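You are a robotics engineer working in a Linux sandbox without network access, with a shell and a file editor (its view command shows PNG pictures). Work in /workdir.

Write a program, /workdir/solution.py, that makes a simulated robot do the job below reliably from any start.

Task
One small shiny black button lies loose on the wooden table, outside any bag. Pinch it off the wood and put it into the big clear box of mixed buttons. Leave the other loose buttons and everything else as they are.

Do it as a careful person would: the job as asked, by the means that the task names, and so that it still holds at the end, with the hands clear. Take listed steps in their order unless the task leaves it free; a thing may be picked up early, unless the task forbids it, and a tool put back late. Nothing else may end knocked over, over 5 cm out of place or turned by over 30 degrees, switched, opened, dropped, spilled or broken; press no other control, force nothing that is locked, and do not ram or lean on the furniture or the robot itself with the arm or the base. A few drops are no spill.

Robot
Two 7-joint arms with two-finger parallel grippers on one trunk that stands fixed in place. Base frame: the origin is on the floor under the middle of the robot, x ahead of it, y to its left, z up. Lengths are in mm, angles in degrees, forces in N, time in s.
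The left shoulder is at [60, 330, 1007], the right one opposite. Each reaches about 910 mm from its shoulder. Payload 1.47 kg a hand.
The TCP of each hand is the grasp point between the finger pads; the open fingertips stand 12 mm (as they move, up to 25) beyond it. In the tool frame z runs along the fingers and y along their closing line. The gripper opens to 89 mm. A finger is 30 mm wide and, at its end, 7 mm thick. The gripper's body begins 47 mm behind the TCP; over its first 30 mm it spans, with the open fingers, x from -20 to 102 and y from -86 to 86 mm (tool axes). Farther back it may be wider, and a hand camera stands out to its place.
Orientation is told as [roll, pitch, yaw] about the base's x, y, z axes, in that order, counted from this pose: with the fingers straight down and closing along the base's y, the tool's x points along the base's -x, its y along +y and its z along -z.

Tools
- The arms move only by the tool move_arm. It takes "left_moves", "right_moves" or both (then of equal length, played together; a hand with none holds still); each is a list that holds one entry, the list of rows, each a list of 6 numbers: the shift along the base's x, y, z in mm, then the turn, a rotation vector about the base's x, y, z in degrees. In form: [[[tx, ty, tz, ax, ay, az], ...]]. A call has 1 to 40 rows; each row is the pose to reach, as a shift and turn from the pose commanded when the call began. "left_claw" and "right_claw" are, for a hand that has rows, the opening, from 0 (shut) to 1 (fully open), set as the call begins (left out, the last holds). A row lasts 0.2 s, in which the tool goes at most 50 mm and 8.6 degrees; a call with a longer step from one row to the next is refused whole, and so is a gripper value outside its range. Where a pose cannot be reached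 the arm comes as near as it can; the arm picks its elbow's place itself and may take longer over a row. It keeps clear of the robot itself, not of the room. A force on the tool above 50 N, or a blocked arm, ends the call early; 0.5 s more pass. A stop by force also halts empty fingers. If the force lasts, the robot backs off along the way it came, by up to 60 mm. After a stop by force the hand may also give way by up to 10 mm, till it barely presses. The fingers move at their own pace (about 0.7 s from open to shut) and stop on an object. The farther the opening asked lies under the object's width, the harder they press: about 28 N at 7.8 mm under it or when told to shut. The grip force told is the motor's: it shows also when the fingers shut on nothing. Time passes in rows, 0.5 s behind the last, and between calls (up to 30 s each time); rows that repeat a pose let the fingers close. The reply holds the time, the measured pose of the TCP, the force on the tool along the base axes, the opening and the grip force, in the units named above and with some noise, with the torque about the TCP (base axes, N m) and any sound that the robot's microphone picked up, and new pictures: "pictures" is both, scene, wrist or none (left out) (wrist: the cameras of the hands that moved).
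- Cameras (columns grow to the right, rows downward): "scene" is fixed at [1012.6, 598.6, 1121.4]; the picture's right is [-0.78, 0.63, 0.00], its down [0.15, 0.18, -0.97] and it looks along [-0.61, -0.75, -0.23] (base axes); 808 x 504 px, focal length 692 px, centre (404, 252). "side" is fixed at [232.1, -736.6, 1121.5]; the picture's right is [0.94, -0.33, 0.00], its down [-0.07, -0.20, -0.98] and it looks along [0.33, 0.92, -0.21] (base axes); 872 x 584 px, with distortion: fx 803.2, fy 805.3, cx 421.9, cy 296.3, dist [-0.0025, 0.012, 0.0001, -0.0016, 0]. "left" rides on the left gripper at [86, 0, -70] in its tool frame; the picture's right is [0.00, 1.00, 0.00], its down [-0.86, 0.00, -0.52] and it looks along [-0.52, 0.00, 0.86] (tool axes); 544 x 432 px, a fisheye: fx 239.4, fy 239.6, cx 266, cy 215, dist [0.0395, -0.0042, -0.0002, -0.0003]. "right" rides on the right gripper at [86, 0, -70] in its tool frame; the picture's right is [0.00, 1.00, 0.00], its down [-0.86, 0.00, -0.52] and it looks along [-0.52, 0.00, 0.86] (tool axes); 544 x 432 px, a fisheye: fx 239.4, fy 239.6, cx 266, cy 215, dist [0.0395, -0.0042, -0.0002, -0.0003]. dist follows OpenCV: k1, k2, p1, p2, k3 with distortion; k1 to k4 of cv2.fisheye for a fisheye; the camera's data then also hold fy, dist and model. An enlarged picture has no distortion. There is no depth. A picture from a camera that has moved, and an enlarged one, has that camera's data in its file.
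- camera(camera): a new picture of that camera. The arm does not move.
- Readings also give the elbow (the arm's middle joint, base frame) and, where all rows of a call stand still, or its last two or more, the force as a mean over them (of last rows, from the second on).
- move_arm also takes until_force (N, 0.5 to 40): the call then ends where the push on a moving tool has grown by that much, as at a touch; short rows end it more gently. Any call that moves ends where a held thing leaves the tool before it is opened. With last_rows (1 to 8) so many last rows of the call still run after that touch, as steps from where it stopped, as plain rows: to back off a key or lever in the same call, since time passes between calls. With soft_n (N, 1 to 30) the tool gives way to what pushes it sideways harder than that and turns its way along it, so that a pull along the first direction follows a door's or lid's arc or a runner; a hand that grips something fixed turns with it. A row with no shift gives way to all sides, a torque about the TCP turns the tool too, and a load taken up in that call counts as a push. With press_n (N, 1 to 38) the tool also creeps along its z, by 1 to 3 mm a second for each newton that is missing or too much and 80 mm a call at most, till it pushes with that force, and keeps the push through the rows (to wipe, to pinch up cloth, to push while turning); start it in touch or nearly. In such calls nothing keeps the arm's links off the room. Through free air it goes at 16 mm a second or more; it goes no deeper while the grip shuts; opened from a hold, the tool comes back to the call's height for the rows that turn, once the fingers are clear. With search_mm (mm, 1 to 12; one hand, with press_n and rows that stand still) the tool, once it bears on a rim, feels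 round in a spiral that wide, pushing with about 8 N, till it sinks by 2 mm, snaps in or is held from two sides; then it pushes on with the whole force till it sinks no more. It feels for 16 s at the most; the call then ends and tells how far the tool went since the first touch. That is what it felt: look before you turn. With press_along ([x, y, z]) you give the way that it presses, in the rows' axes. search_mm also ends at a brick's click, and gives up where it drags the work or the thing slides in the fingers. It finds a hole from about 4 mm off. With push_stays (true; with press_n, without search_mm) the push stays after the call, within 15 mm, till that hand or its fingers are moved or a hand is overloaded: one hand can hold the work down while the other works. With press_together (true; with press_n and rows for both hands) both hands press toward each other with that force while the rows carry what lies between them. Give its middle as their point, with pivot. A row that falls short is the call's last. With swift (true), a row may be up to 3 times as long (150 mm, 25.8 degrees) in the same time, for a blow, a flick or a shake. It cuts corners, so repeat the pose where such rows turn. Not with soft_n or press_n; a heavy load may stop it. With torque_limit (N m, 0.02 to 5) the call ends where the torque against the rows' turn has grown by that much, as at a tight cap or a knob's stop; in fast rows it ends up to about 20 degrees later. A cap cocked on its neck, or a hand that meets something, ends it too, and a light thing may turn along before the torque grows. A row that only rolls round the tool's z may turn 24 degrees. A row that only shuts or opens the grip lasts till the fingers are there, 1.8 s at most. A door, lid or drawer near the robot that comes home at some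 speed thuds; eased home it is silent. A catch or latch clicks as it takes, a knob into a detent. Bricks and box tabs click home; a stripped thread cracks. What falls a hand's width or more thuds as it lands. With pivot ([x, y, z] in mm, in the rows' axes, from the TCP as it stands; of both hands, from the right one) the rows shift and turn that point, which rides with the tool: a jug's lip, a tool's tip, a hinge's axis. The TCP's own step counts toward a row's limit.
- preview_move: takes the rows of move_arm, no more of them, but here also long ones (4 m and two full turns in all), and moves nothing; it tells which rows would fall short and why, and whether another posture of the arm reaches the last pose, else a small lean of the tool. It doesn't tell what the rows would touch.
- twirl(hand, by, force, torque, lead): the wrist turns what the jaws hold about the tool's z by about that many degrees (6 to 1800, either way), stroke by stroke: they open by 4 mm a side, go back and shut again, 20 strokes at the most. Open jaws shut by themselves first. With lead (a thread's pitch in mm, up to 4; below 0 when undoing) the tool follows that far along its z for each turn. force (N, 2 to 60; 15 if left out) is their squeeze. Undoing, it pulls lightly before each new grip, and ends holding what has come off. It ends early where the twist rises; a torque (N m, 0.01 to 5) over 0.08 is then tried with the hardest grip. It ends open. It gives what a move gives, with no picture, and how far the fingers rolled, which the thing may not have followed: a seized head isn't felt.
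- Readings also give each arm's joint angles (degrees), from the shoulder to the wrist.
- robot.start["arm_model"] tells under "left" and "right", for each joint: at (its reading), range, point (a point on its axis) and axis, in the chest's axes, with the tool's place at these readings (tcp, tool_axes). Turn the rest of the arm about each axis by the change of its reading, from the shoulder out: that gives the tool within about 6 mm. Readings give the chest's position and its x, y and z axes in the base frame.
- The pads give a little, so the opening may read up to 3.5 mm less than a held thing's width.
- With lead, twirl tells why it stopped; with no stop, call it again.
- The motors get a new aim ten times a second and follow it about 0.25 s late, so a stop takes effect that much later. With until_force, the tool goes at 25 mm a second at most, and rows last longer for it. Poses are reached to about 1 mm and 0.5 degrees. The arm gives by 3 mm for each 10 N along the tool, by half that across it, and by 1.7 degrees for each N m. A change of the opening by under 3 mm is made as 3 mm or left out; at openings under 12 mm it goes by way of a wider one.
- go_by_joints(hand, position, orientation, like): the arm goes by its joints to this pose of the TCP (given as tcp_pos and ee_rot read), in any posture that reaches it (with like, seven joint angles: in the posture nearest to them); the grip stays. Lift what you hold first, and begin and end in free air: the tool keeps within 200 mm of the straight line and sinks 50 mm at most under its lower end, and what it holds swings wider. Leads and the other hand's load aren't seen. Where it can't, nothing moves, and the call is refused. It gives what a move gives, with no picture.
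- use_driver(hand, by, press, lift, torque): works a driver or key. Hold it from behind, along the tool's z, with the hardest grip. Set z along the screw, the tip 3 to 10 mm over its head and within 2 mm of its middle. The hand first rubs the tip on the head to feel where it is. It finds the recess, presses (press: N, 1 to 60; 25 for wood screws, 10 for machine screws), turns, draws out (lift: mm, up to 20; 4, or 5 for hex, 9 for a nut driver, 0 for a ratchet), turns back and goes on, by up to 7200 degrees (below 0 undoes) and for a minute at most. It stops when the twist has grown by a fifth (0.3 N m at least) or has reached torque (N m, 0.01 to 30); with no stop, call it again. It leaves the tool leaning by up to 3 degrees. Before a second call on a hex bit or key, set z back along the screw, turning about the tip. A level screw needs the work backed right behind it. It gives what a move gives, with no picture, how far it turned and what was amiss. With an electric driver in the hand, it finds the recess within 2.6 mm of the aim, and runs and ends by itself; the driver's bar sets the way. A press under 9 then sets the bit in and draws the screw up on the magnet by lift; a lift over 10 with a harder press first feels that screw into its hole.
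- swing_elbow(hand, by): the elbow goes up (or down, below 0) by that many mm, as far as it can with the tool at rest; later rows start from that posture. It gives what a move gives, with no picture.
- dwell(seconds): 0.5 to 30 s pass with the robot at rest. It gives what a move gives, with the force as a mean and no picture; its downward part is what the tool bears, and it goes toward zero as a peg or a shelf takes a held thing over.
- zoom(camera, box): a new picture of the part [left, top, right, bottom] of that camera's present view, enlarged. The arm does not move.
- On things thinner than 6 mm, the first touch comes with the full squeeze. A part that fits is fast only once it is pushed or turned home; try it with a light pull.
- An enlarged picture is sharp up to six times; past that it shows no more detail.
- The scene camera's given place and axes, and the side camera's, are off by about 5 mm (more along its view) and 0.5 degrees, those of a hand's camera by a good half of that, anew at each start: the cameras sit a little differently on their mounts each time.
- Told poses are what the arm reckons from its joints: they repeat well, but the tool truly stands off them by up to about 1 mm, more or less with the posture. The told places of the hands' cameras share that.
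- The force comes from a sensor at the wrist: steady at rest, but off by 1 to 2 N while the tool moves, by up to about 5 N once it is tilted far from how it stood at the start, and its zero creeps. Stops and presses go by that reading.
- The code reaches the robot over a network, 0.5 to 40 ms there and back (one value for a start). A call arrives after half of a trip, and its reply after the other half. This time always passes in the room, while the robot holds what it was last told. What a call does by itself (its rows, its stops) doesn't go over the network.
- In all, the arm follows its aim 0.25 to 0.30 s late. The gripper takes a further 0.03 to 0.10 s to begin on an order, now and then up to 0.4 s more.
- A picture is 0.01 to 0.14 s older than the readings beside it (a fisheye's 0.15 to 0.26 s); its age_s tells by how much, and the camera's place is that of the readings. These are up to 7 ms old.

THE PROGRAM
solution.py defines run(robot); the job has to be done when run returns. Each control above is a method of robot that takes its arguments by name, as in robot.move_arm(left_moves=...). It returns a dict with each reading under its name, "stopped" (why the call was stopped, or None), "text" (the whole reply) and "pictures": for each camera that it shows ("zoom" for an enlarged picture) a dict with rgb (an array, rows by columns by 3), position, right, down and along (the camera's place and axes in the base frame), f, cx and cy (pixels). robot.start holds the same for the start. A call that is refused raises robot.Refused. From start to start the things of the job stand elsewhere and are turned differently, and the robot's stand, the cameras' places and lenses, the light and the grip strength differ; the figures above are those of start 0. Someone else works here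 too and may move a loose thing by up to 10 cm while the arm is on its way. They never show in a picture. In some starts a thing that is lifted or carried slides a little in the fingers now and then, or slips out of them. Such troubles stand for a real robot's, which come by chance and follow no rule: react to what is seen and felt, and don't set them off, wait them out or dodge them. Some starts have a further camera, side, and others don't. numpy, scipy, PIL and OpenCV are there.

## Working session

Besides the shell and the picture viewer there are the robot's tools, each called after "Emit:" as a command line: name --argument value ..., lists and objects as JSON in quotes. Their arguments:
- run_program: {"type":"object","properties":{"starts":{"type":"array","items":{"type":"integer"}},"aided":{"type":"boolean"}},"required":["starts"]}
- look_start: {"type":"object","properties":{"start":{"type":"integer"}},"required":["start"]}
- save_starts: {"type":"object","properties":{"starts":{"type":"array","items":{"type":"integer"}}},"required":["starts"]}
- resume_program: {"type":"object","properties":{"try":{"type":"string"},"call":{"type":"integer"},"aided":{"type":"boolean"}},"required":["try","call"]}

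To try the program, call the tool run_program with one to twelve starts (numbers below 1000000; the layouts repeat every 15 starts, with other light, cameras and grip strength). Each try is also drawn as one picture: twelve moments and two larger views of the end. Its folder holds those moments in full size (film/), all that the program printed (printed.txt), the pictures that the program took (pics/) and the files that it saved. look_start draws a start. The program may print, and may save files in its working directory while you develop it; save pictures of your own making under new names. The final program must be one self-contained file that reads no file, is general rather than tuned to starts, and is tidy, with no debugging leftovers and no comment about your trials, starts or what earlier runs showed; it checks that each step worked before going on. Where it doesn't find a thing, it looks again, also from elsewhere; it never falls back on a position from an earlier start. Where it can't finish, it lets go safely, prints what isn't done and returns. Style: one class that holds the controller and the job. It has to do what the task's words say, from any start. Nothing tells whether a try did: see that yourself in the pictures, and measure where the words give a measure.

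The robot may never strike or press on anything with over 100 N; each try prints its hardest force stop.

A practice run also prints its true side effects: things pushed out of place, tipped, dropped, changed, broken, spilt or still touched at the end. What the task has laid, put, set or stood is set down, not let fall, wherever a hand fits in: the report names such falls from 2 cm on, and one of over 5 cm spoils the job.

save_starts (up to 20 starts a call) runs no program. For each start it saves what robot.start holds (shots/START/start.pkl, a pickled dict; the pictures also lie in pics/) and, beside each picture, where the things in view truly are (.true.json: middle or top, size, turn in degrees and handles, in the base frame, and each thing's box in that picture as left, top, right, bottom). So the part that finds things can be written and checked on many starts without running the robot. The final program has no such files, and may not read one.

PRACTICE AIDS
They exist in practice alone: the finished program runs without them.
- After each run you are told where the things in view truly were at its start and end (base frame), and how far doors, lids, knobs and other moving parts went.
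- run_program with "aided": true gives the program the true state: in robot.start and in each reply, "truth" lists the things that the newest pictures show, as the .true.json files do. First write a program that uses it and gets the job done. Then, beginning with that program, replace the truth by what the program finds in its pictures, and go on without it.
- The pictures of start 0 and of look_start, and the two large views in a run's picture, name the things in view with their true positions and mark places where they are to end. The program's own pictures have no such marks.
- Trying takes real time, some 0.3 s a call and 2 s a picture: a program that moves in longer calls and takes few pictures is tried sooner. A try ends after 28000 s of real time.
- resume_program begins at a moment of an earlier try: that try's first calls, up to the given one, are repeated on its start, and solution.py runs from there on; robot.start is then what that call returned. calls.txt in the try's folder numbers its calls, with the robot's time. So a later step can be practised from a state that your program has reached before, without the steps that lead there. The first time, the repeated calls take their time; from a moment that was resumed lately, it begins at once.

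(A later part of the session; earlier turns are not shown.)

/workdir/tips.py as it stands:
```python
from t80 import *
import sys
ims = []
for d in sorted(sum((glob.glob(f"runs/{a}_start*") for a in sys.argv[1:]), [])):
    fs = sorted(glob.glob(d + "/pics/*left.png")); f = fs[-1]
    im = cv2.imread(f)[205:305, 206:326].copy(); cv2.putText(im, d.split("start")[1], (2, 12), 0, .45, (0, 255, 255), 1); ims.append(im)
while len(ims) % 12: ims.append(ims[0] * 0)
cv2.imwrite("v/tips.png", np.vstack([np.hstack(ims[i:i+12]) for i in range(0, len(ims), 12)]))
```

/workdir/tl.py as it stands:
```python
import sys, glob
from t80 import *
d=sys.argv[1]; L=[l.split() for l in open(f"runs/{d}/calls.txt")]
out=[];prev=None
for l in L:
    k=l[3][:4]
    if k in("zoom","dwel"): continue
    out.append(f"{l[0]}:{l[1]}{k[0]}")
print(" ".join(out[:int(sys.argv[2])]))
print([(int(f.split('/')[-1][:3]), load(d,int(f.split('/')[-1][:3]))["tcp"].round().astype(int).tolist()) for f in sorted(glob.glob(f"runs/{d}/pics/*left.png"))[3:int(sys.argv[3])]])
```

Emit:
run_program --starts '[296,297,298,299,300,301,302,303,304,305,306,307]'

```text
start 296: the program ran to its end; ended at 76 s after 57 calls; force stops 0; side effects: none; picture: runs/104_start296/film.png
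truly, at the start (base frame, mm): small button middle [455.0, 189.0, 741.0], turned 50.0 degrees; button box middle [722.0, -70.0, 779.0], turned -44.0 degrees; baseball cap middle [577.0, 317.0, 768.0]; zip bag middle [581.0, 124.0, 740.0]; large button middle [625.0, 71.0, 742.0], turned 12.0 degrees; large button middle [608.0, 44.0, 742.0], turned 52.0 degrees; large button middle [652.0, 87.0, 742.0], turned -28.0 degrees
truly, at the end (base frame, mm): small button middle [686.0, -66.0, 792.0], turned 84.0 degrees; button box middle [722.0, -70.0, 779.0], turned -44.0 degrees; zip bag middle [581.0, 124.0, 740.0]; baseball cap middle [577.0, 317.0, 768.0]; large button middle [625.0, 71.0, 742.0], turned 12.0 degrees; large button middle [608.0, 44.0, 742.0], turned 52.0 degrees; large button middle [652.0, 87.0, 742.0], turned -28.0 degrees; small button middle [692.0, 109.0, 741.0], turned 79.0 degrees; zip bag middle [720.0, 133.0, 741.0]; zip bag middle [752.0, 191.0, 740.0]; zip bag middle [752.0, 209.0, 741.0]; zip bag middle [776.0, 124.0, 743.0]; zip bag middle [783.0, 235.0, 742.0]; large button middle [778.0, 40.0, 742.0], turned 110.0 degrees; bag of large cream buttons middle [822.0, 84.0, 753.0], turned -45.0 degrees; bag of a few white buttons middle [802.0, 285.0, 743.0], turned -45.0 degrees
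Done: the black button is set down in the box.

start 297: the program ran to its end; ended at 69 s after 52 calls; force stops 0; side effects: none; picture: runs/104_start297/film.png
truly, at the start (base frame, mm): small button middle [538.0, 53.0, 741.0], turned -79.0 degrees; button box middle [722.0, -70.0, 779.0], turned -44.0 degrees; baseball cap middle [577.0, 317.0, 768.0]; zip bag middle [581.0, 124.0, 740.0]; large button middle [625.0, 71.0, 742.0], turned 12.0 degrees; large button middle [608.0, 44.0, 742.0], turned 52.0 degrees; large button middle [652.0, 87.0, 742.0], turned -28.0 degrees; small button middle [692.0, 109.0, 741.0], turned 79.0 degrees
truly, at the end (base frame, mm): small button middle [684.0, -63.0, 793.0], turned -126.0 degrees; button box middle [722.0, -70.0, 779.0], turned -44.0 degrees; zip bag middle [581.0, 124.0, 740.0]; baseball cap middle [577.0, 317.0, 768.0]; large button middle [625.0, 71.0, 742.0], turned 12.0 degrees; large button middle [608.0, 44.0, 742.0], turned 52.0 degrees; large button middle [652.0, 87.0, 742.0], turned -28.0 degrees; small button middle [692.0, 109.0, 741.0], turned 79.0 degrees; zip bag middle [720.0, 133.0, 741.0]; zip bag middle [752.0, 191.0, 740.0]; zip bag middle [752.0, 209.0, 741.0]; zip bag middle [776.0, 124.0, 743.0]; zip bag middle [783.0, 235.0, 742.0]; large button middle [778.0, 40.0, 742.0], turned 110.0 degrees; bag of large cream buttons middle [822.0, 84.0, 753.0], turned -45.0 degrees; bag of a few white buttons middle [802.0, 285.0, 743.0], turned -45.0 degrees
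Done: the black button is set down in the box.

start 298: the program ran to its end; ended at 125 s after 94 calls; force stops 0; side effects: none; picture: runs/104_start298/film.png
truly, at the start (base frame, mm): small button middle [401.0, 169.0, 741.0], turned -130.0 degrees; button box middle [687.0, -106.0, 779.0], turned -44.0 degrees; baseball cap middle [542.0, 281.0, 768.0]; zip bag middle [546.0, 89.0, 740.0]; large button middle [573.0, 8.0, 742.0], turned 52.0 degrees; large button middle [590.0, 36.0, 742.0], turned 12.0 degrees; large button middle [616.0, 51.0, 742.0], turned -28.0 degrees
truly, at the end (base frame, mm): small button middle [650.0, -101.0, 792.0], turned -52.0 degrees; button box middle [687.0, -106.0, 779.0], turned -44.0 degrees; baseball cap middle [542.0, 281.0, 768.0]; zip bag middle [546.0, 89.0, 740.0]; large button middle [590.0, 36.0, 742.0], turned 12.0 degrees; large button middle [616.0, 51.0, 742.0], turned -28.0 degrees; large button middle [573.0, 8.0, 742.0], turned 52.0 degrees; small button middle [656.0, 73.0, 741.0], turned 79.0 degrees; zip bag middle [685.0, 98.0, 741.0]; zip bag middle [717.0, 173.0, 741.0]; zip bag middle [716.0, 156.0, 740.0]; zip bag middle [741.0, 88.0, 743.0]; zip bag middle [748.0, 200.0, 742.0]; large button middle [743.0, 4.0, 742.0], turned 110.0 degrees; bag of a few white buttons middle [767.0, 249.0, 743.0], turned -45.0 degrees; bag of large cream buttons middle [787.0, 48.0, 753.0], turned -45.0 degrees
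Not done: a button from the box clings to the fingers and would not come off.
Done: the black button is set down in the box.

start 299: the program ran to its end; ended at 108 s after 142 calls; force stops 0; side effects: button black on the floor; picture: runs/104_start299/film.png
truly, at the start (base frame, mm): small button middle [421.0, 186.0, 741.0], turned -65.0 degrees; button box middle [722.0, -70.0, 779.0], turned -44.0 degrees; baseball cap middle [577.0, 317.0, 768.0]; zip bag middle [581.0, 124.0, 740.0]; large button middle [625.0, 71.0, 742.0], turned 12.0 degrees; large button middle [608.0, 44.0, 742.0], turned 52.0 degrees; large button middle [652.0, 87.0, 742.0], turned -28.0 degrees
truly, at the end (base frame, mm): small button middle [484.0, -1220.0, 6.0], turned 53.0 degrees; button box middle [722.0, -70.0, 779.0], turned -44.0 degrees; large button middle [608.0, 44.0, 742.0], turned 52.0 degrees; large button middle [625.0, 71.0, 742.0], turned 12.0 degrees; zip bag middle [581.0, 124.0, 740.0]; large button middle [652.0, 87.0, 742.0], turned -28.0 degrees; small button middle [692.0, 109.0, 741.0], turned 79.0 degrees; zip bag middle [720.0, 133.0, 741.0]; large button middle [778.0, 40.0, 742.0], turned 110.0 degrees; baseball cap middle [577.0, 317.0, 768.0]; zip bag middle [776.0, 124.0, 743.0]; bag of large cream buttons middle [822.0, 84.0, 753.0], turned -45.0 degrees; zip bag middle [752.0, 191.0, 740.0]; zip bag middle [752.0, 209.0, 741.0]
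Not done: the black button is not set down in the box, since it was heard to fall and was not found again.

start 300: the program ran to its end; ended at 77 s after 57 calls; force stops 0; side effects: none; picture: runs/104_start300/film.png
truly, at the start (base frame, mm): small button middle [443.0, 163.0, 741.0], turned 13.0 degrees; button box middle [652.0, -71.0, 779.0], turned -44.0 degrees; baseball cap middle [507.0, 316.0, 768.0]; zip bag middle [511.0, 124.0, 740.0]; large button middle [538.0, 43.0, 742.0], turned 52.0 degrees; large button middle [554.0, 71.0, 742.0], turned 12.0 degrees; large button middle [581.0, 87.0, 742.0], turned -28.0 degrees; small button middle [621.0, 108.0, 741.0], turned 79.0 degrees; zip bag middle [649.0, 133.0, 741.0]; zip bag middle [681.0, 209.0, 741.0]; zip bag middle [681.0, 191.0, 740.0]
truly, at the end (base frame, mm): small button middle [619.0, -62.0, 791.0], turned -3.0 degrees; button box middle [652.0, -71.0, 779.0], turned -44.0 degrees; zip bag middle [511.0, 124.0, 740.0]; large button middle [581.0, 87.0, 742.0], turned -28.0 degrees; large button middle [554.0, 71.0, 742.0], turned 12.0 degrees; baseball cap middle [507.0, 316.0, 768.0]; small button middle [621.0, 108.0, 741.0], turned 79.0 degrees; large button middle [538.0, 43.0, 742.0], turned 52.0 degrees; zip bag middle [649.0, 133.0, 741.0]; zip bag middle [681.0, 191.0, 740.0]; zip bag middle [681.0, 209.0, 741.0]; zip bag middle [705.0, 124.0, 743.0]; zip bag middle [713.0, 235.0, 742.0]; large button middle [708.0, 39.0, 742.0], turned 110.0 degrees; bag of large cream buttons middle [751.0, 83.0, 753.0], turned -45.0 degrees; bag of blue buttons middle [769.0, 117.0, 746.0], turned -45.0 degrees
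Done: the black button is set down in the box.

start 301: the program ran to its end; ended at 76 s after 57 calls; force stops 0; side effects: none; picture: runs/104_start301/film.png
truly, at the start (base frame, mm): small button middle [395.0, 206.0, 741.0], turned 1.0 degrees; button box middle [652.0, -71.0, 779.0], turned -44.0 degrees; large button middle [538.0, 43.0, 742.0], turned 52.0 degrees; baseball cap middle [507.0, 316.0, 768.0]; large button middle [554.0, 71.0, 742.0], turned 12.0 degrees; zip bag middle [511.0, 124.0, 740.0]; large button middle [581.0, 87.0, 742.0], turned -28.0 degrees; small button middle [621.0, 108.0, 741.0], turned 79.0 degrees
truly, at the end (base frame, mm): small button middle [616.0, -62.0, 795.0], turned 28.0 degrees; button box middle [652.0, -71.0, 779.0], turned -44.0 degrees; zip bag middle [511.0, 124.0, 740.0]; large button middle [581.0, 87.0, 742.0], turned -28.0 degrees; large button middle [554.0, 71.0, 742.0], turned 12.0 degrees; baseball cap middle [507.0, 316.0, 768.0]; small button middle [621.0, 108.0, 741.0], turned 79.0 degrees; large button middle [538.0, 43.0, 742.0], turned 52.0 degrees; zip bag middle [649.0, 133.0, 741.0]; zip bag middle [681.0, 191.0, 740.0]; zip bag middle [681.0, 209.0, 741.0]; zip bag middle [705.0, 124.0, 743.0]; zip bag middle [713.0, 235.0, 742.0]; large button middle [708.0, 39.0, 742.0], turned 110.0 degrees; bag of large cream buttons middle [751.0, 83.0, 753.0], turned -45.0 degrees; bag of blue buttons middle [769.0, 117.0, 746.0], turned -45.0 degrees
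Done: the black button is set down in the box.

start 302: the program ran to its end; ended at 73 s after 52 calls; force stops 0; side effects: none; picture: runs/104_start302/film.png
truly, at the start (base frame, mm): small button middle [536.0, 95.0, 741.0], turned 137.0 degrees; button box middle [722.0, -70.0, 779.0], turned -44.0 degrees; baseball cap middle [577.0, 317.0, 768.0]; zip bag middle [581.0, 124.0, 740.0]; large button middle [625.0, 71.0, 742.0], turned 12.0 degrees; large button middle [608.0, 44.0, 742.0], turned 52.0 degrees; large button middle [652.0, 87.0, 742.0], turned -28.0 degrees; small button middle [692.0, 109.0, 741.0], turned 79.0 degrees; zip bag middle [720.0, 133.0, 741.0]
truly, at the end (base frame, mm): small button middle [685.0, -67.0, 793.0], turned -55.0 degrees; button box middle [722.0, -70.0, 779.0], turned -44.0 degrees; zip bag middle [581.0, 124.0, 740.0]; baseball cap middle [577.0, 317.0, 768.0]; large button middle [625.0, 71.0, 742.0], turned 12.0 degrees; large button middle [608.0, 44.0, 742.0], turned 52.0 degrees; large button middle [652.0, 87.0, 742.0], turned -28.0 degrees; small button middle [692.0, 109.0, 741.0], turned 79.0 degrees; zip bag middle [720.0, 133.0, 741.0]; zip bag middle [752.0, 191.0, 740.0]; zip bag middle [752.0, 209.0, 741.0]; zip bag middle [776.0, 124.0, 743.0]; zip bag middle [783.0, 235.0, 742.0]; large button middle [778.0, 40.0, 742.0], turned 110.0 degrees; bag of large cream buttons middle [822.0, 84.0, 753.0], turned -45.0 degrees; bag of a few white buttons middle [802.0, 285.0, 743.0], turned -45.0 degrees
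Done: the black button is set down in the box.

start 303: the program ran to its end; ended at 76 s after 56 calls; force stops 0; side effects: none; picture: runs/104_start303/film.png
truly, at the start (base frame, mm): small button middle [439.0, 176.0, 741.0], turned 110.0 degrees; button box middle [687.0, -35.0, 779.0], turned -44.0 degrees; baseball cap middle [542.0, 352.0, 768.0]; zip bag middle [546.0, 160.0, 740.0]; large button middle [590.0, 107.0, 742.0], turned 12.0 degrees; large button middle [573.0, 79.0, 742.0], turned 52.0 degrees; large button middle [616.0, 122.0, 742.0], turned -28.0 degrees; small button middle [656.0, 144.0, 741.0], turned 79.0 degrees
truly, at the end (base frame, mm): small button middle [654.0, -27.0, 793.0], turned 123.0 degrees; button box middle [687.0, -35.0, 779.0], turned -44.0 degrees; zip bag middle [546.0, 160.0, 740.0]; large button middle [590.0, 107.0, 742.0], turned 12.0 degrees; large button middle [573.0, 79.0, 742.0], turned 52.0 degrees; large button middle [616.0, 122.0, 742.0], turned -28.0 degrees; small button middle [656.0, 144.0, 741.0], turned 79.0 degrees; baseball cap middle [542.0, 352.0, 768.0]; zip bag middle [685.0, 169.0, 741.0]; zip bag middle [716.0, 227.0, 740.0]; zip bag middle [716.0, 244.0, 741.0]; zip bag middle [741.0, 159.0, 743.0]; large button middle [743.0, 75.0, 742.0], turned 110.0 degrees; bag of large cream buttons middle [787.0, 119.0, 753.0], turned -45.0 degrees; zip bag middle [748.0, 271.0, 742.0]; bag of blue buttons middle [804.0, 152.0, 746.0], turned -45.0 degrees
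Done: the black button is set down in the box.

start 304: the program ran to its end; ended at 85 s after 60 calls; force stops 0; side effects: none; picture: runs/104_start304/film.png
truly, at the start (base frame, mm): small button middle [474.0, 209.0, 741.0], turned -42.0 degrees; button box middle [722.0, -71.0, 779.0], turned -44.0 degrees; baseball cap middle [578.0, 316.0, 768.0]; zip bag middle [581.0, 124.0, 740.0]; large button middle [625.0, 71.0, 742.0], turned 12.0 degrees; large button middle [608.0, 43.0, 742.0], turned 52.0 degrees; large button middle [652.0, 87.0, 742.0], turned -28.0 degrees
truly, at the end (base frame, mm): small button middle [685.0, -60.0, 793.0], turned 16.0 degrees; button box middle [722.0, -71.0, 779.0], turned -44.0 degrees; zip bag middle [581.0, 124.0, 740.0]; baseball cap middle [578.0, 316.0, 768.0]; large button middle [625.0, 71.0, 742.0], turned 12.0 degrees; large button middle [608.0, 43.0, 742.0], turned 52.0 degrees; large button middle [652.0, 87.0, 742.0], turned -28.0 degrees; small button middle [692.0, 108.0, 741.0], turned 79.0 degrees; zip bag middle [720.0, 133.0, 741.0]; zip bag middle [752.0, 191.0, 740.0]; zip bag middle [752.0, 209.0, 741.0]; zip bag middle [776.0, 124.0, 743.0]; zip bag middle [784.0, 235.0, 742.0]; large button middle [778.0, 39.0, 742.0], turned 110.0 degrees; bag of large cream buttons middle [822.0, 83.0, 753.0], turned -45.0 degrees; bag of a few white buttons middle [803.0, 285.0, 743.0], turned -45.0 degrees
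Done: the black button is set down in the box.

start 305: the program ran to its end; ended at 76 s after 52 calls; force stops 0; side effects: none; picture: runs/104_start305/film.png
truly, at the start (base frame, mm): small button middle [415.0, 275.0, 741.0], turned 134.0 degrees; button box middle [722.0, 0.0, 779.0], turned -44.0 degrees; baseball cap middle [578.0, 387.0, 768.0]; zip bag middle [581.0, 195.0, 740.0]; large button middle [608.0, 114.0, 742.0], turned 52.0 degrees; large button middle [625.0, 142.0, 742.0], turned 12.0 degrees; large button middle [652.0, 157.0, 742.0], turned -28.0 degrees
truly, at the end (base frame, mm): small button middle [685.0, 11.0, 792.0], turned -141.0 degrees; button box middle [722.0, 0.0, 779.0], turned -44.0 degrees; zip bag middle [581.0, 195.0, 740.0]; large button middle [608.0, 114.0, 742.0], turned 52.0 degrees; large button middle [625.0, 142.0, 742.0], turned 12.0 degrees; large button middle [652.0, 157.0, 742.0], turned -28.0 degrees; small button middle [692.0, 179.0, 741.0], turned 79.0 degrees; baseball cap middle [578.0, 387.0, 768.0]; zip bag middle [720.0, 204.0, 741.0]; zip bag middle [776.0, 194.0, 743.0]; zip bag middle [752.0, 262.0, 740.0]; large button middle [778.0, 110.0, 742.0], turned 110.0 degrees; zip bag middle [752.0, 279.0, 741.0]; bag of large cream buttons middle [822.0, 154.0, 753.0], turned -45.0 degrees; zip bag middle [784.0, 306.0, 742.0]; bag of blue buttons middle [839.0, 187.0, 746.0], turned -45.0 degrees
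Done: the black button is set down in the box.

start 306: the program ran to its end; ended at 83 s after 69 calls; force stops 0; side effects: none; picture: runs/104_start306/film.png
truly, at the start (base frame, mm): small button middle [641.0, 251.0, 741.0], turned 159.0 degrees; button box middle [687.0, -35.0, 779.0], turned -44.0 degrees; baseball cap middle [542.0, 352.0, 768.0]; zip bag middle [546.0, 160.0, 740.0]
truly, at the end (base frame, mm): small button middle [648.0, -28.0, 793.0], turned -146.0 degrees; button box middle [687.0, -35.0, 779.0], turned -44.0 degrees; zip bag middle [546.0, 160.0, 740.0]; large button middle [590.0, 107.0, 742.0], turned 12.0 degrees; large button middle [573.0, 79.0, 742.0], turned 52.0 degrees; large button middle [616.0, 122.0, 742.0], turned -28.0 degrees; small button middle [656.0, 144.0, 741.0], turned 79.0 degrees; baseball cap middle [542.0, 352.0, 768.0]; zip bag middle [685.0, 169.0, 741.0]; zip bag middle [716.0, 227.0, 740.0]; zip bag middle [716.0, 244.0, 741.0]; zip bag middle [741.0, 159.0, 743.0]; large button middle [743.0, 75.0, 742.0], turned 110.0 degrees; bag of large cream buttons middle [787.0, 119.0, 753.0], turned -45.0 degrees; zip bag middle [748.0, 271.0, 742.0]; bag of blue buttons middle [804.0, 152.0, 746.0], turned -45.0 degrees
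Done: the black button is set down in the box.

start 307: the program ran to its end; ended at 76 s after 57 calls; force stops 0; side effects: none; picture: runs/104_start307/film.png
truly, at the start (base frame, mm): small button middle [407.0, 207.0, 741.0], turned -171.0 degrees; button box middle [722.0, -70.0, 779.0], turned -44.0 degrees; baseball cap middle [577.0, 317.0, 768.0]; zip bag middle [581.0, 124.0, 740.0]; large button middle [625.0, 71.0, 742.0], turned 12.0 degrees; large button middle [608.0, 44.0, 742.0], turned 52.0 degrees; large button middle [652.0, 87.0, 742.0], turned -28.0 degrees
truly, at the end (base frame, mm): small button middle [704.0, -62.0, 793.0], turned 91.0 degrees; button box middle [722.0, -70.0, 779.0], turned -44.0 degrees; zip bag middle [581.0, 124.0, 740.0]; baseball cap middle [577.0, 317.0, 768.0]; large button middle [625.0, 71.0, 742.0], turned 12.0 degrees; large button middle [608.0, 44.0, 742.0], turned 52.0 degrees; large button middle [652.0, 87.0, 742.0], turned -28.0 degrees; small button middle [692.0, 109.0, 741.0], turned 79.0 degrees; zip bag middle [720.0, 133.0, 741.0]; zip bag middle [752.0, 191.0, 740.0]; zip bag middle [752.0, 209.0, 741.0]; zip bag middle [776.0, 124.0, 743.0]; zip bag middle [783.0, 235.0, 742.0]; large button middle [778.0, 40.0, 742.0], turned 110.0 degrees; bag of large cream buttons middle [822.0, 84.0, 753.0], turned -45.0 degrees; bag of a few white buttons middle [802.0, 285.0, 743.0], turned -45.0 degrees
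Done: the black button is set down in the box.
```

```bash
cd /workdir; cmp job.py solution.py && echo same; wc -l solution.py; python3 tips.py 104; python3 tl.py 104_start299 40 12 | tail -120
```

```text
same
885 solution.py
1:3.5m 2:5.6g 3:7.5m 5:8.6c 6:10.5m 8:11.5c 10:18.3c 12:19.9m 14:21.0c 16:22.2m 17:28.5m 19:29.5c 21:30.3m 22:31.9m 24:32.9c 25:38.6m 27:39.7c 28:42.8m 29:44.0m 30:45.0m 32:58.6m 33:59.5m 34:60.7m 35:61.6m 36:64.5m 38:65.6c 39:67.1m 41:68.1c 44:74.7c 53:76.2m 55:77.2c 64:79.1m 66:80.1c 75:82.2m 77:83.2c 86:86.2m 88:87.2c 97:89.2m 99:90.2c 107:93.7m
[(13, [531, 150, 1039]), (17, [481, 247, 873]), (23, [420, 186, 766]), (46, [530, 148, 1040]), (49, [530, 151, 1041]), (53, [530, 151, 1041]), (64, [530, 151, 1041]), (76, [649, 130, 1041]), (87, [530, 150, 1040])]
```

```bash
cd /workdir; cat solution.py | sed -n 1,520p
```

```text
"""Pinch the loose black button off the table and set it down in the box of mixed buttons.

The left hand does the job; the right one stands aside and keeps its camera on the box.
Lengths are in mm, angles in degrees and forces in N.
"""
import cv2
import numpy as np
from scipy import ndimage
from scipy.spatial.transform import Rotation

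# The things of the job.
BUTTON_WIDTH, BUTTON_THICKNESS = 12.0, 3.0
BOX_SIZE, BOX_HEIGHT, RIM_WIDTH = np.array([262.0, 178.0]), 78.0, 15.0

# The hand, in tool axes.
TOOL_DOWN = np.diag([-1.0, 1.0, -1.0])
CAMERA_MOUNT = np.array([86.0, 0.0, -70.0])
FULL_OPENING, OPENING = 89.0, 24.0
TIP = 25.3  # how far the fingertips stand beyond the TCP at small openings
FINGER_WIDTH, FINGER_THICKNESS = 30.0, 7.0
TIP_EDGE = 13.1  # x of the fingertips' outline as the hand's camera sees it
# Its parts as (height over the fingertips, least x, most x, half width along y).
HAND_PARTS = [(0, -15, 15, 19), (17, -15, 15, 27), (38, -20, 20, 45), (45, -20, 20, 58),
              (72, -20, 40, 62), (85, -20, 102, 62)]

# The arms.
SHOULDERS = {"left": (60.0, 330.0), "right": (60.0, -330.0)}
UPRIGHT_REACH = 705.0  # how far from its shoulder an arm holds the tool upright
HAND_LENGTH = 220.0  # reach gained for each radian that the tool leans out
WRIST_RANGE = 165.0  # how far the last joint may roll either way
SLANT = 65.0  # how far the hand lies back, camera up, to reach under the box's rim
STAND_OFF, STAND_HEIGHT = 100.0, 35.0  # where it halts to look: behind the button, over the table
CORNER = 13.0  # how far the button then lies ahead of the TCP, between the fingers' low corners

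# Where the hands look from, as (x, y, yaw); the left hand's places come in stereo pairs.
LOOK_Z = 1040.0
WATCH_POST = (620.0, -350.0, 5.0)
LOOKOUTS = [((650.0, 130.0, 45.0), (530.0, 150.0, 45.0)),
            ((700.0, 330.0, 45.0), (600.0, 390.0, 45.0)),
            ((400.0, 300.0, 90.0), (400.0, 180.0, 90.0)),
            ((620.0, 0.0, 10.0), (500.0, 0.0, 10.0))]
# Postures far from the joints' ends, with the hand upright and with it laid back.
UPRIGHT = [20.0, 0.0, 0.0, 100.0, 0.0, 80.0, -115.0]
LAID_BACK = [20.0, 0.0, 0.0, 130.0, 0.0, -20.0, 0.0]
MAP_CENTRE, MAP_HALF, MAP_STEP = (620.0, 100.0), 480.0, 3.0

WOOD, FILM = 0.28, 0.12  # least warmth of bare wood, and of wood seen through film
BOX_MATCH = 0.45  # least score of a fit that counts as the box
FREE = 0.7  # a button lies free if wood or film makes up this part of the ground around it
CLEARANCE = 10.0  # kept between the moving hand and whatever is under it
CROSSING = BOX_HEIGHT + 7.0  # height of the fingertips as they carry the button over the rim
HOVER = BOX_HEIGHT + 25.0  # fingertips this high pass well over everything on the table
LANDING = (-30.0, 0.0)  # from the box's middle: far from its walls, on the side easier to reach
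HEAP_DIP = 2.0  # how far the fingertips go below the heap's top; deeper, buttons cling to them
SHEDDING = 15.0  # how far over the heap the fingers shut and open to shed a clinging button
SETTLING = 12.0  # seconds for which the fingers cover the button once it is let go
STILL = 5.0  # seconds for which the heap then has to lie still
WELL_INSIDE = 40.0  # what is let go this far inside the rim lands on the heap
TOUCH = 3.0
NUDGE = 12.0  # enough to ease the box aside by the few mm that a button at its foot needs
ATTEMPTS, MISSES = 20, 8


def turn(yaw):
    cos, sin = np.cos(np.radians(yaw)), np.sin(np.radians(yaw))
    return np.array([[cos, -sin], [sin, cos]])


def tool_plane(yaw):
    """The x and y axes of the upright tool, as columns in the base's x and y."""
    return turn(yaw) @ TOOL_DOWN[:2, :2]


def square_grid(centre, half, step):
    ticks = np.arange(-half, half + step / 2, step)
    return np.dstack(np.meshgrid(centre[0] + ticks, centre[1] + ticks, indexing="ij"))


def at_height(points, z):
    return np.concatenate([points, np.full((*np.shape(points)[:-1], 1), z)], axis=-1)


def lean(places, hand="left"):
    """Rotation vectors (radians) that lean the tool out as far as it takes to reach places."""
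    outward = np.asarray(places)[..., :2] - SHOULDERS[hand]
    distance = np.linalg.norm(outward, axis=-1, keepdims=True)
    angle = np.clip((distance - UPRIGHT_REACH) / HAND_LENGTH, 0.0, 0.7)
    return angle * np.cross(at_height(outward / distance, 0.0), [0.0, 0.0, 1.0])


def tip_drop(place, slant):
    """How far the lower fingertip hangs under the TCP at this place, at the most."""
    angle = np.linalg.norm(lean(place)) + np.radians(slant)
    return TIP * np.cos(angle) + (OPENING / 2 + FINGER_THICKNESS) * np.sin(angle)


def sample(layer, grid, points):
    """The values that a layer over a square grid has at these points."""
    cells = (points - grid[0, 0]) / (grid[1, 0, 0] - grid[0, 0, 0])
    return ndimage.map_coordinates(layer, np.moveaxis(cells, -1, 0), order=0, mode="nearest")


def peak(score):
    return np.unravel_index(np.argmax(score), score.shape)


def blur(image, sigma):
    return cv2.GaussianBlur(image.astype(np.float32), (0, 0), sigma)


def mean_under(image, mask):
    """For each pixel, the image's mean under the mask centred on it."""
    kernel = (mask / mask.sum()).astype(np.float32)
    return cv2.filter2D(image.astype(np.float32), -1, kernel, borderType=cv2.BORDER_CONSTANT)


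def morph(mask, operation, diameter):
    size = int(round(diameter)) | 1
    disc = cv2.getStructuringElement(cv2.MORPH_ELLIPSE, (size, size))
    return cv2.morphologyEx(mask.astype(np.uint8), operation, disc) > 0


def warmth(image):
    """Red against blue, whatever the brightness: high on wood, 0 on grey, below 0 on blue."""
    return (image[..., 0] - image[..., 2]) / (image[..., 0] + image[..., 2] + 12.0)


def woody(image, least=WOOD):
    red, green, blue = np.moveaxis(image, -1, 0)
    hue = (green - blue) / np.maximum(red - blue, 1.0)
    return (warmth(image) > least) & (hue > 0.25) & (hue < 0.85)


def detail(image, fine, coarse):
    grey = np.log(image.mean(axis=-1) + 12.0)
    return blur(grey, fine) - blur(grey, coarse)


def project(picture, points):
    """Pixel columns and rows of base-frame points, and whether they lie in the picture."""
    axes = np.array([picture["right"], picture["down"], picture["along"]])
    x, y, z = np.moveaxis((points - picture["position"]) @ axes.T, -1, 0)
    radius = np.hypot(x, y) + 1e-9
    angle = np.arctan2(radius, z)
    if picture.get("model") == "fisheye":
        reach = angle * np.polyval([*picture["dist"][::-1], 1.0], angle ** 2)
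    else:
        reach = radius / np.maximum(z, 1e-3)
    column = picture["cx"] + picture["f"] * reach * x / radius
    row = picture["cy"] + picture.get("fy", picture["f"]) * reach * y / radius
    rows, columns = picture["rgb"].shape[:2]
    inside = (column > 0) & (column < columns - 1) & (row > 0) & (row < rows - 1)
    return column, row, inside & (angle < np.radians(61.0))


def behind_hand(picture, points):
    """Which points the hand, opened to OPENING, hides from its own camera."""
    x, y, z = np.moveaxis((points - picture["position"]) @ picture["tool"], -1, 0)
    scale = (CAMERA_MOUNT[0] - FINGER_WIDTH / 2) / np.maximum(-x, 1e-6)
    across, depth = np.abs(y * scale), CAMERA_MOUNT[2] + z * scale
    fingers = across < np.interp(depth, [-30, -15, 5, TIP], [62, 34, 29, 22])
    return (depth < -30) | (fingers & (depth < TIP + 5))


def colours_at(picture, points):
    column, row, inside = project(picture, points)
    image = cv2.remap(picture["rgb"], np.float32(column), np.float32(row), cv2.INTER_LINEAR)
    return image.astype(np.float32), inside


def top_view(picture, grid, z):
    """The picture laid onto a level grid at height z, and where it shows that grid."""
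    points = at_height(grid, z)
    image, inside = colours_at(picture, points)
    return image, inside & ~behind_hand(picture, points)


def likeness(pair, grid, z):
    """How well two pictures agree at each grid point, if what they show there is at height z."""
    (first, seen_first), (second, seen_second) = (top_view(p, grid, z) for p in pair)
    a, b = detail(first, 0.7, 4.0), detail(second, 0.7, 4.0)
    spread = np.sqrt((blur(a * a, 3.0) + 1e-4) * (blur(b * b, 3.0) + 1e-4))
    return blur(a * b, 3.0) / spread * (seen_first & seen_second), woody(first) & woody(second)


def table_height(pair, grid):
    """The height at which the wood in two pictures agrees best, or None."""
    levels = np.arange(LOOK_Z - 500.0, LOOK_Z - 150.0, 3.0)
    scores = []
    for z in levels:
        agreement, wood = likeness(pair, grid, z)
        scores.append(agreement[wood].sum() / max(wood.sum(), 2000))
    return levels[np.argmax(scores)] if max(scores) > 0.4 else None


def stereo_heights(pair, grid, table_z, step):
    """How high over the table the things on a grid stand; NaN where the pictures don't tell."""
    heights = np.arange(0.0, BOX_HEIGHT + 8.0, step)
    agreement = np.array([likeness(pair, grid, table_z + height)[0] for height in heights])
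    return np.where(agreement.max(axis=0) > 0.6, heights[agreement.argmax(axis=0)], np.nan)


def has_stirred(pair, centre, z):
    """Whether anything near this place has moved between two pictures from the same pose."""
    points = at_height(square_grid(centre, 50.0, 1.0), z)
    a, b = (blur(colours_at(picture, points)[0], 1.5) for picture in pair)
    return np.abs(a / a.mean(axis=(0, 1)) - b / b.mean(axis=(0, 1))).max() > 0.35


def clings(before, picture):
    """Whether a picture shows a thing at the fingertips that one from the same pose did not."""
    points = picture["tcp"] + at_height(square_grid((0.0, 0.0), 32.0, 1.0), -TIP)
    a, b = (np.log(blur(colours_at({**picture, "rgb": rgb}, points)[0], 0.8) + 25.0)
            for rgb in (before["rgb"], picture["rgb"]))
    b -= np.median(b - a, axis=(0, 1))
    near = np.ones((5, 5))  # the pose repeats only within a few mm
    change = np.maximum(b - cv2.dilate(a, near), cv2.erode(a, near) - b).max(axis=-1)
    return morph(change > 0.2, cv2.MORPH_OPEN, 3.0).sum() > 7


def fit_box(picture, grid, table_z):
    """(score, middle, yaw) of the best bright rim of the box's size around a busy filling."""
    step = grid[1, 0, 0] - grid[0, 0, 0]
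    image, seen = top_view(picture, grid, table_z + BOX_HEIGHT)
    slope = np.gradient(blur(np.log(image[..., 2] + 15.0), 3.0 / step), step)
    hessian = np.array([np.gradient(part, step) for part in slope])
    busy = np.sqrt(blur(detail(image, 1.5 / step, 6.0 / step) ** 2, 6.0 / step)) * seen
    busy = np.minimum(busy / np.percentile(busy[seen], 95), 1.0)
    around = square_grid((0.0, 0.0), 56 * step, step)
    best = (0.0, None, None)
    for yaw in range(-90, 90, 2):
        outward = np.abs(around @ turn(yaw)) - BOX_SIZE / 2
        bends = [np.einsum("i,ijkl,j->kl", axis, hessian, axis) for axis in turn(yaw).T]
        rim = 0.0
        for across, along in ((0, 1), (1, 0)):
            ridge = np.clip((-bends[across] - np.abs(bends[along])) / 0.005, 0.0, 1.0) * seen
            sides = (np.abs(outward[..., across] + 4.0) < 2.0) & (outward[..., along] < -30.0)
            rim = rim + mean_under(ridge, sides) / 2
        score = rim * mean_under(busy, (outward < -25.0).all(axis=-1))
        if score.max() > best[0]:
            best = (score.max(), grid[peak(score)], yaw)
    return best


def black_buttons(picture, centre, half, table_z):
    """Every dark, colourless spot of the button's size that has some wood or film around it."""
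    step = 0.4
    grid = square_grid(centre, half, step)
    image, seen = top_view(picture, grid, table_z + BUTTON_THICKNESS)
    image = blur(image, 1.0)
    red = image[..., 0]
    ground = cv2.morphologyEx(red, cv2.MORPH_CLOSE, np.ones((int(22 / step),) * 2, np.uint8))
    dark = seen & ((red < 0.45 * ground) | ((red < 0.62 * ground) & (warmth(image) < 0.2)))
    dark = morph(morph(dark, cv2.MORPH_CLOSE, 2.0 / step), cv2.MORPH_OPEN, 2.0 / step)
    # The seams between the boards are dark too, but brown.
    colourless = morph(dark & (warmth(image) < 0.3), cv2.MORPH_OPEN, 2.0 / step)
    labels = ndimage.label(dark & morph(colourless, cv2.MORPH_DILATE, 6.0 / step))[0]
    pad, found = int(8 / step), []
    for label, bounds in enumerate(ndimage.find_objects(labels), 1):
        if any(part.start < pad or part.stop > len(grid) - pad for part in bounds):
            continue
        window = tuple(slice(part.start - pad, part.stop + pad) for part in bounds)
        spot, patch = labels[window] == label, image[window]
        outward = ndimage.distance_transform_edt(~spot) * step
        ring = (outward > 2.5) & (outward < 7.0)
        around = np.median(patch[ring], axis=0)
        body = spot & (warmth(patch) < max(0.55 * warmth(around), 0.12))  # without its shadow
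        # Where it mirrors the wood it is brown, but darker than a shadow and wider than a seam.
        body |= morph(body | (spot & (patch[..., 0] < 0.3 * around[0])), cv2.MORPH_OPEN, 6.0 / step)
        if not max(16.0 / step ** 2, 0.3 * spot.sum()) < body.sum() < 240.0 / step ** 2:
            continue
        points, colour = grid[window][body], np.median(patch[body], axis=0)
        spread, axes = np.linalg.eigh(np.cov(points.T))
        width, length = 4 * np.sqrt(np.abs(spread))
        free = woody(patch, FILM)[ring].mean()
        if (7.0 < length < 21.0 and free > 0.35 and seen[window][ring].mean() > 0.9
                and warmth(colour) > -0.35 and colour.max() < 0.55 * around.mean()):
            found.append({"place": points.mean(axis=0), "axis": axes[:, 1], "free": free,
                          "on_edge": width < 0.7 * length,
                          "on_wood": woody(patch)[ring].mean() > 0.8})
    return found


def between_jaws(picture, opening, aim):
    """The button's tool x and y near `aim`, and the camera's error that the fingertips show."""
    grid = square_grid((0.0, 0.0), 32.0, 0.25)
    points = picture["tcp"] + at_height(grid, TIP) @ picture["tool"].T
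    image = blur(colours_at(picture, points)[0], 1.0)
    # The ground is warmer than the button and the fingers, or, where film covers it, brighter.
    ground = np.maximum(warmth(image), 0.0) + 0.3 * np.log(image[..., 0] + 12.0)
    x, y = np.moveaxis(grid, -1, 0)
    back, out = TIP_EDGE - x, np.abs(y) - opening / 2
    tips = (back > 0) & (back < 4) & (out > 0) & (out < FINGER_THICKNESS)
    beside = (back > -3) & (back < 4) & (out > -3) & (out < FINGER_THICKNESS + 4) & ~tips
    score = mean_under(ground, beside) - mean_under(ground, tips)
    score *= np.abs(grid).max(axis=-1) < 10.0
    if score.max() < 0.1:
        return None, None
    camera_error = grid[peak(score)]
    flat = np.hypot(x, y) - BUTTON_WIDTH / 2
    on_edge = np.maximum(np.abs(x) - 6.5, np.abs(y) - BUTTON_THICKNESS / 2)
    best, found = 0.18, None
    for outline, parallax in ((flat, 3.0), (on_edge, 8.5)):
        places = grid - camera_error + [parallax, 0.0]
        in_gap = (np.abs(places - aim) < [10.0, opening / 2 - 4.0]).all(axis=-1)
        beside = (outline > 0.5) & (outline < 2.0)
        score = (mean_under(ground, beside) - mean_under(ground, outline < 0.0)) * in_gap
        if score.max() > best:
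            best, found = score.max(), places[peak(score)]
    return found, camera_error


def hand_underside(yaw, margin):
    """Points under the hand's parts, from the TCP, and their heights over the fingertips."""
    points = square_grid((0.0, 0.0), 120.0, MAP_STEP).reshape(-1, 2)
    x, y = (points @ tool_plane(yaw)).T
    heights = np.full(len(points), np.inf)
    for height, least, most, half in reversed(HAND_PARTS):
        heights[(x > least - margin) & (x < most + margin) & (np.abs(y) < half + margin)] = height
    return points[np.isfinite(heights)], heights[np.isfinite(heights)]


def sight_lines():
    """Points on the camera's lines of sight to the fingertips: tool x and y, and height."""
    tips = np.array([[TIP_EDGE + 4.0, side * (OPENING / 2 + 4.0), 0.0] for side in (-1, 0, 1)])
    camera = [*CAMERA_MOUNT[:2], TIP - CAMERA_MOUNT[2]]
    lines = tips + np.linspace(0.2, 1.0, 20)[:, None, None] * (camera - tips)
    return lines[..., :2], lines[..., 2]


class ButtonJob:
    def __init__(self, robot):
        self.robot = robot
        self.state = robot.start
        self.yaw, self.slant = 0.0, 0.0
        self.camera_error = np.zeros(3)  # how far the left camera is off its told place (tool axes)
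        self.map = square_grid(MAP_CENTRE, MAP_HALF, MAP_STEP)
        self.wood = np.zeros(self.map.shape[:2], bool)
        self.relief = np.full(self.map.shape[:2], np.nan)  # heights over the table
        self.inland = None  # distances from the table's edge, below 0 off the table
        self.seen_z = None  # the table's height as the left camera sees it
        self.table_z = None  # the same, until the fingers have felt it
        self.box = None  # its middle and yaw
        self.lookouts = None  # the pair of places from which it was found
        self.first_pictures = []  # how the table looked before anything was touched
        self.heap_top = None  # how high the buttons lie in the box
        self.last_place = np.full(2, np.inf)  # where the button was last seen or held
        self.missed_yaws = []
        self.false_leads = []  # places where a closer look showed no button
        self.thud = False  # whether something was heard to fall since the last pinch began

    # Moving

    def take(self, reply):
        self.state = reply
        self.thud = self.thud or "thud" in (reply.get("heard") or "")

    def tcp(self, hand="left"):
        return np.array(self.state[f"{hand}_tcp_pos"], float)

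    def attitude(self, hand="left"):
        return Rotation.from_euler("xyz", self.state[f"{hand}_ee_rot"], degrees=True)

    def opening(self):
        return self.state["left_gripper_width"]

    def holding(self):
        return self.state["left_gripper_force"] > 5.0 and 1.2 < self.opening() < BUTTON_WIDTH + 2.0

    def tip_height(self):
        return self.tcp()[2] - tip_drop(self.tcp(), self.slant) - self.table_z

    def over(self, place, height):
        """The TCP position that puts the fingertips this high over a place on the table."""
        return np.array([*place, self.table_z + height + tip_drop(place, self.slant)])

    def rows(self, points, yaw, hand="left", step=45.0):
        """Rows that take a hand through these TCP positions, fingers down, at this yaw."""
        wanted = Rotation.from_euler("yz", [self.slant, yaw], degrees=True)
        twist = wanted * self.attitude(hand).inv()
        rows = [np.zeros(6)]
        for point in np.reshape(points, (-1, 3)):
            swing = (Rotation.from_rotvec(lean(point, hand)) * twist).as_rotvec(degrees=True)
            goal = np.array([point - self.tcp(hand), swing]).ravel()
            way, angle = np.linalg.norm((goal - rows[-1]).reshape(2, 3), axis=1)
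            rows.extend(np.linspace(rows[-1], goal, int(max(way / step, angle / 8.0)) + 2)[1:])
        return np.array(rows[1:]).tolist()

    def play(self, rows, hand="left", opening=None, **options):
        """Play rows on one hand; returns why the call stopped early, if it did."""
        options[f"{hand}_moves"] = [rows]
        if opening is not None:
            options[f"{hand}_claw"] = opening / FULL_OPENING
        self.take(self.robot.move_arm(**options))
        return self.state["stopped"]

    def move(self, points, yaw=None, step=45.0, **options):
        self.yaw = self.yaw if yaw is None else yaw
        return self.play(self.rows(points, self.yaw, step=step), **options)

    def travel(self, points, yaw=None, **options):
        """A move through free air, in which nothing may stop the hand."""
        while yaw is not None and abs(yaw - self.yaw) > 150.0:
            self.travel(self.tcp(), (yaw + self.yaw) / 2)
        stopped = self.move(points, yaw, **options)
        if stopped:
            raise RuntimeError(f"the hand was stopped on its way ({stopped})")

    def stay(self, count=1, **options):
        return self.play([[0.0] * 6] * count, **options)

    def rise(self):
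        if self.table_z is not None and self.tip_height() < HOVER - 2.0:
            self.move(self.over(self.tcp()[:2], HOVER), step=20.0)

    def feel_down(self, lowest):
        """Go straight down till the fingers touch; False if they meet nothing over `lowest`."""
        step = max(4.0, (self.tip_height() - lowest) / 35.0)
        return bool(self.move(self.over(self.tcp()[:2], lowest), step=step, until_force=TOUCH))

    def let_go(self):
        """Open the fingers a little and draw them straight out."""
        for _ in range(3):
            self.stay(opening=OPENING)
            if self.opening() > BUTTON_WIDTH + 6.0:
                break
        self.rise()

    def swing_to(self, x, y, yaw, slant=0.0):
        """Take the left arm to a place high up in a good posture; False if it has none there."""
        if self.tcp()[2] < LOOK_Z - 20.0:
            self.travel([*self.tcp()[:2], LOOK_Z])
        try:
            self.take(self.robot.go_by_joints(hand="left", position=[x, y, LOOK_Z],
                                              orientation=[0.0, slant, yaw],
                                              like=LAID_BACK if slant else UPRIGHT))
        except self.robot.Refused:
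            self.slant = 0.0
            return False
        self.yaw, self.slant = yaw, slant
        return True

    def get_ready(self):
        post = [*WATCH_POST[:2], LOOK_Z + 60.0]
        if self.play(self.rows(post, WATCH_POST[2], "right"), "right", OPENING):
            raise RuntimeError("the right hand was stopped on its way aside")
        self.swing_to(*LOOKOUTS[0][1])

    # Looking

    def placed(self, picture, hand):
        """The picture, with the pose of the hand that took it."""
        tool = self.attitude(hand).as_matrix() @ TOOL_DOWN
        return {**picture, "tcp": self.tcp(hand), "tool": tool}

    def look(self, hand="left"):
        """A picture from a hand's camera, once the arms have come to rest."""
        self.take(self.robot.dwell(seconds=0.5))
        return self.placed(self.robot.camera(camera=hand)["pictures"][hand], hand)

    def look_from(self, lookout):
        self.rise()
        self.travel([*lookout[:2], LOOK_Z], lookout[2], opening=OPENING)
        return self.look()

    def enlarge(self, picture, centre, half, z):
        """A sharp picture of a level square in the left camera's view, or None if out of view."""
        column, row, inside = project(picture, at_height(square_grid(centre, half, half / 10), z))
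        if inside.mean() < 0.15:
            return None
        box = [int(column[inside].min()), int(row[inside].min()),
               int(column[inside].max()) + 1, int(row[inside].max()) + 1]
        return self.placed(self.robot.zoom(camera="left", box=box)["pictures"]["zoom"], "left")

    def map_wood(self, picture):
        """Add a picture to the maps of the bare wood and of the table's edge."""
        image, seen = top_view(picture, self.map, self.table_z)
        self.wood |= seen & woody(blur(image, 0.7))
        labels = ndimage.label(morph(self.wood, cv2.MORPH_OPEN, 15.0 / MAP_STEP))[0]
        areas = np.bincount(labels.ravel(), weights=labels.ravel() > 0)
        boards = np.argwhere((areas > 0.1 * areas.max())[labels])[:, ::-1].astype(np.int32)
        table = cv2.fillConvexPoly(np.zeros(labels.shape, np.uint8), cv2.convexHull(boards), 1)
        self.inland = MAP_STEP * (ndimage.distance_transform_edt(table)
                                  - ndimage.distance_transform_edt(1 - table))

    def map_relief(self, pair):
        """Add a stereo pair to the map of how high things stand on the table."""
        self.relief = np.fmin(self.relief, stereo_heights(pair, self.map, self.seen_z, 4.0))

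    def measure_heap(self, pair):
        """Find how high the buttons lie in the box; False if the pictures don't tell."""
        grid = square_grid(self.box[0], 84.0, 1.2)
        heights = stereo_heights(pair, grid, self.seen_z, 1.0)[self.outside_box(grid) < -55.0]
        if np.isfinite(heights).mean() < 0.5:
            return False
        self.heap_top = min(np.nanpercentile(heights, 97), BOX_HEIGHT)
        return True

    def survey(self):
        """Map the table, find the box on it and measure how high the buttons lie in it."""
        for self.lookouts in LOOKOUTS:
            pair = [self.look_from(lookout) for lookout in self.lookouts]
            self.table_z = self.seen_z = self.seen_z or table_height(pair, self.map)
            if self.table_z is None:
                continue
            for picture in pair:
                self.map_wood(picture)
            self.map_relief(pair)
            self.first_pictures += pair
            fits = [fit_box(picture, self.map, self.table_z) for picture in pair]
            score, *self.box = max(fits, key=lambda fit: fit[0])
            if score > BOX_MATCH and self.measure_heap(pair):
                return
        raise RuntimeError("the box of buttons was not found on the table")

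    def follow_box(self):
        """Check with the right hand's camera that nobody has moved the box."""
        score, middle, yaw = fit_box(self.look("right"), self.map, self.table_z)
        if score > BOX_MATCH and np.linalg.norm(middle - self.box[0]) > 30.0:
            self.box = [middle, yaw]
```

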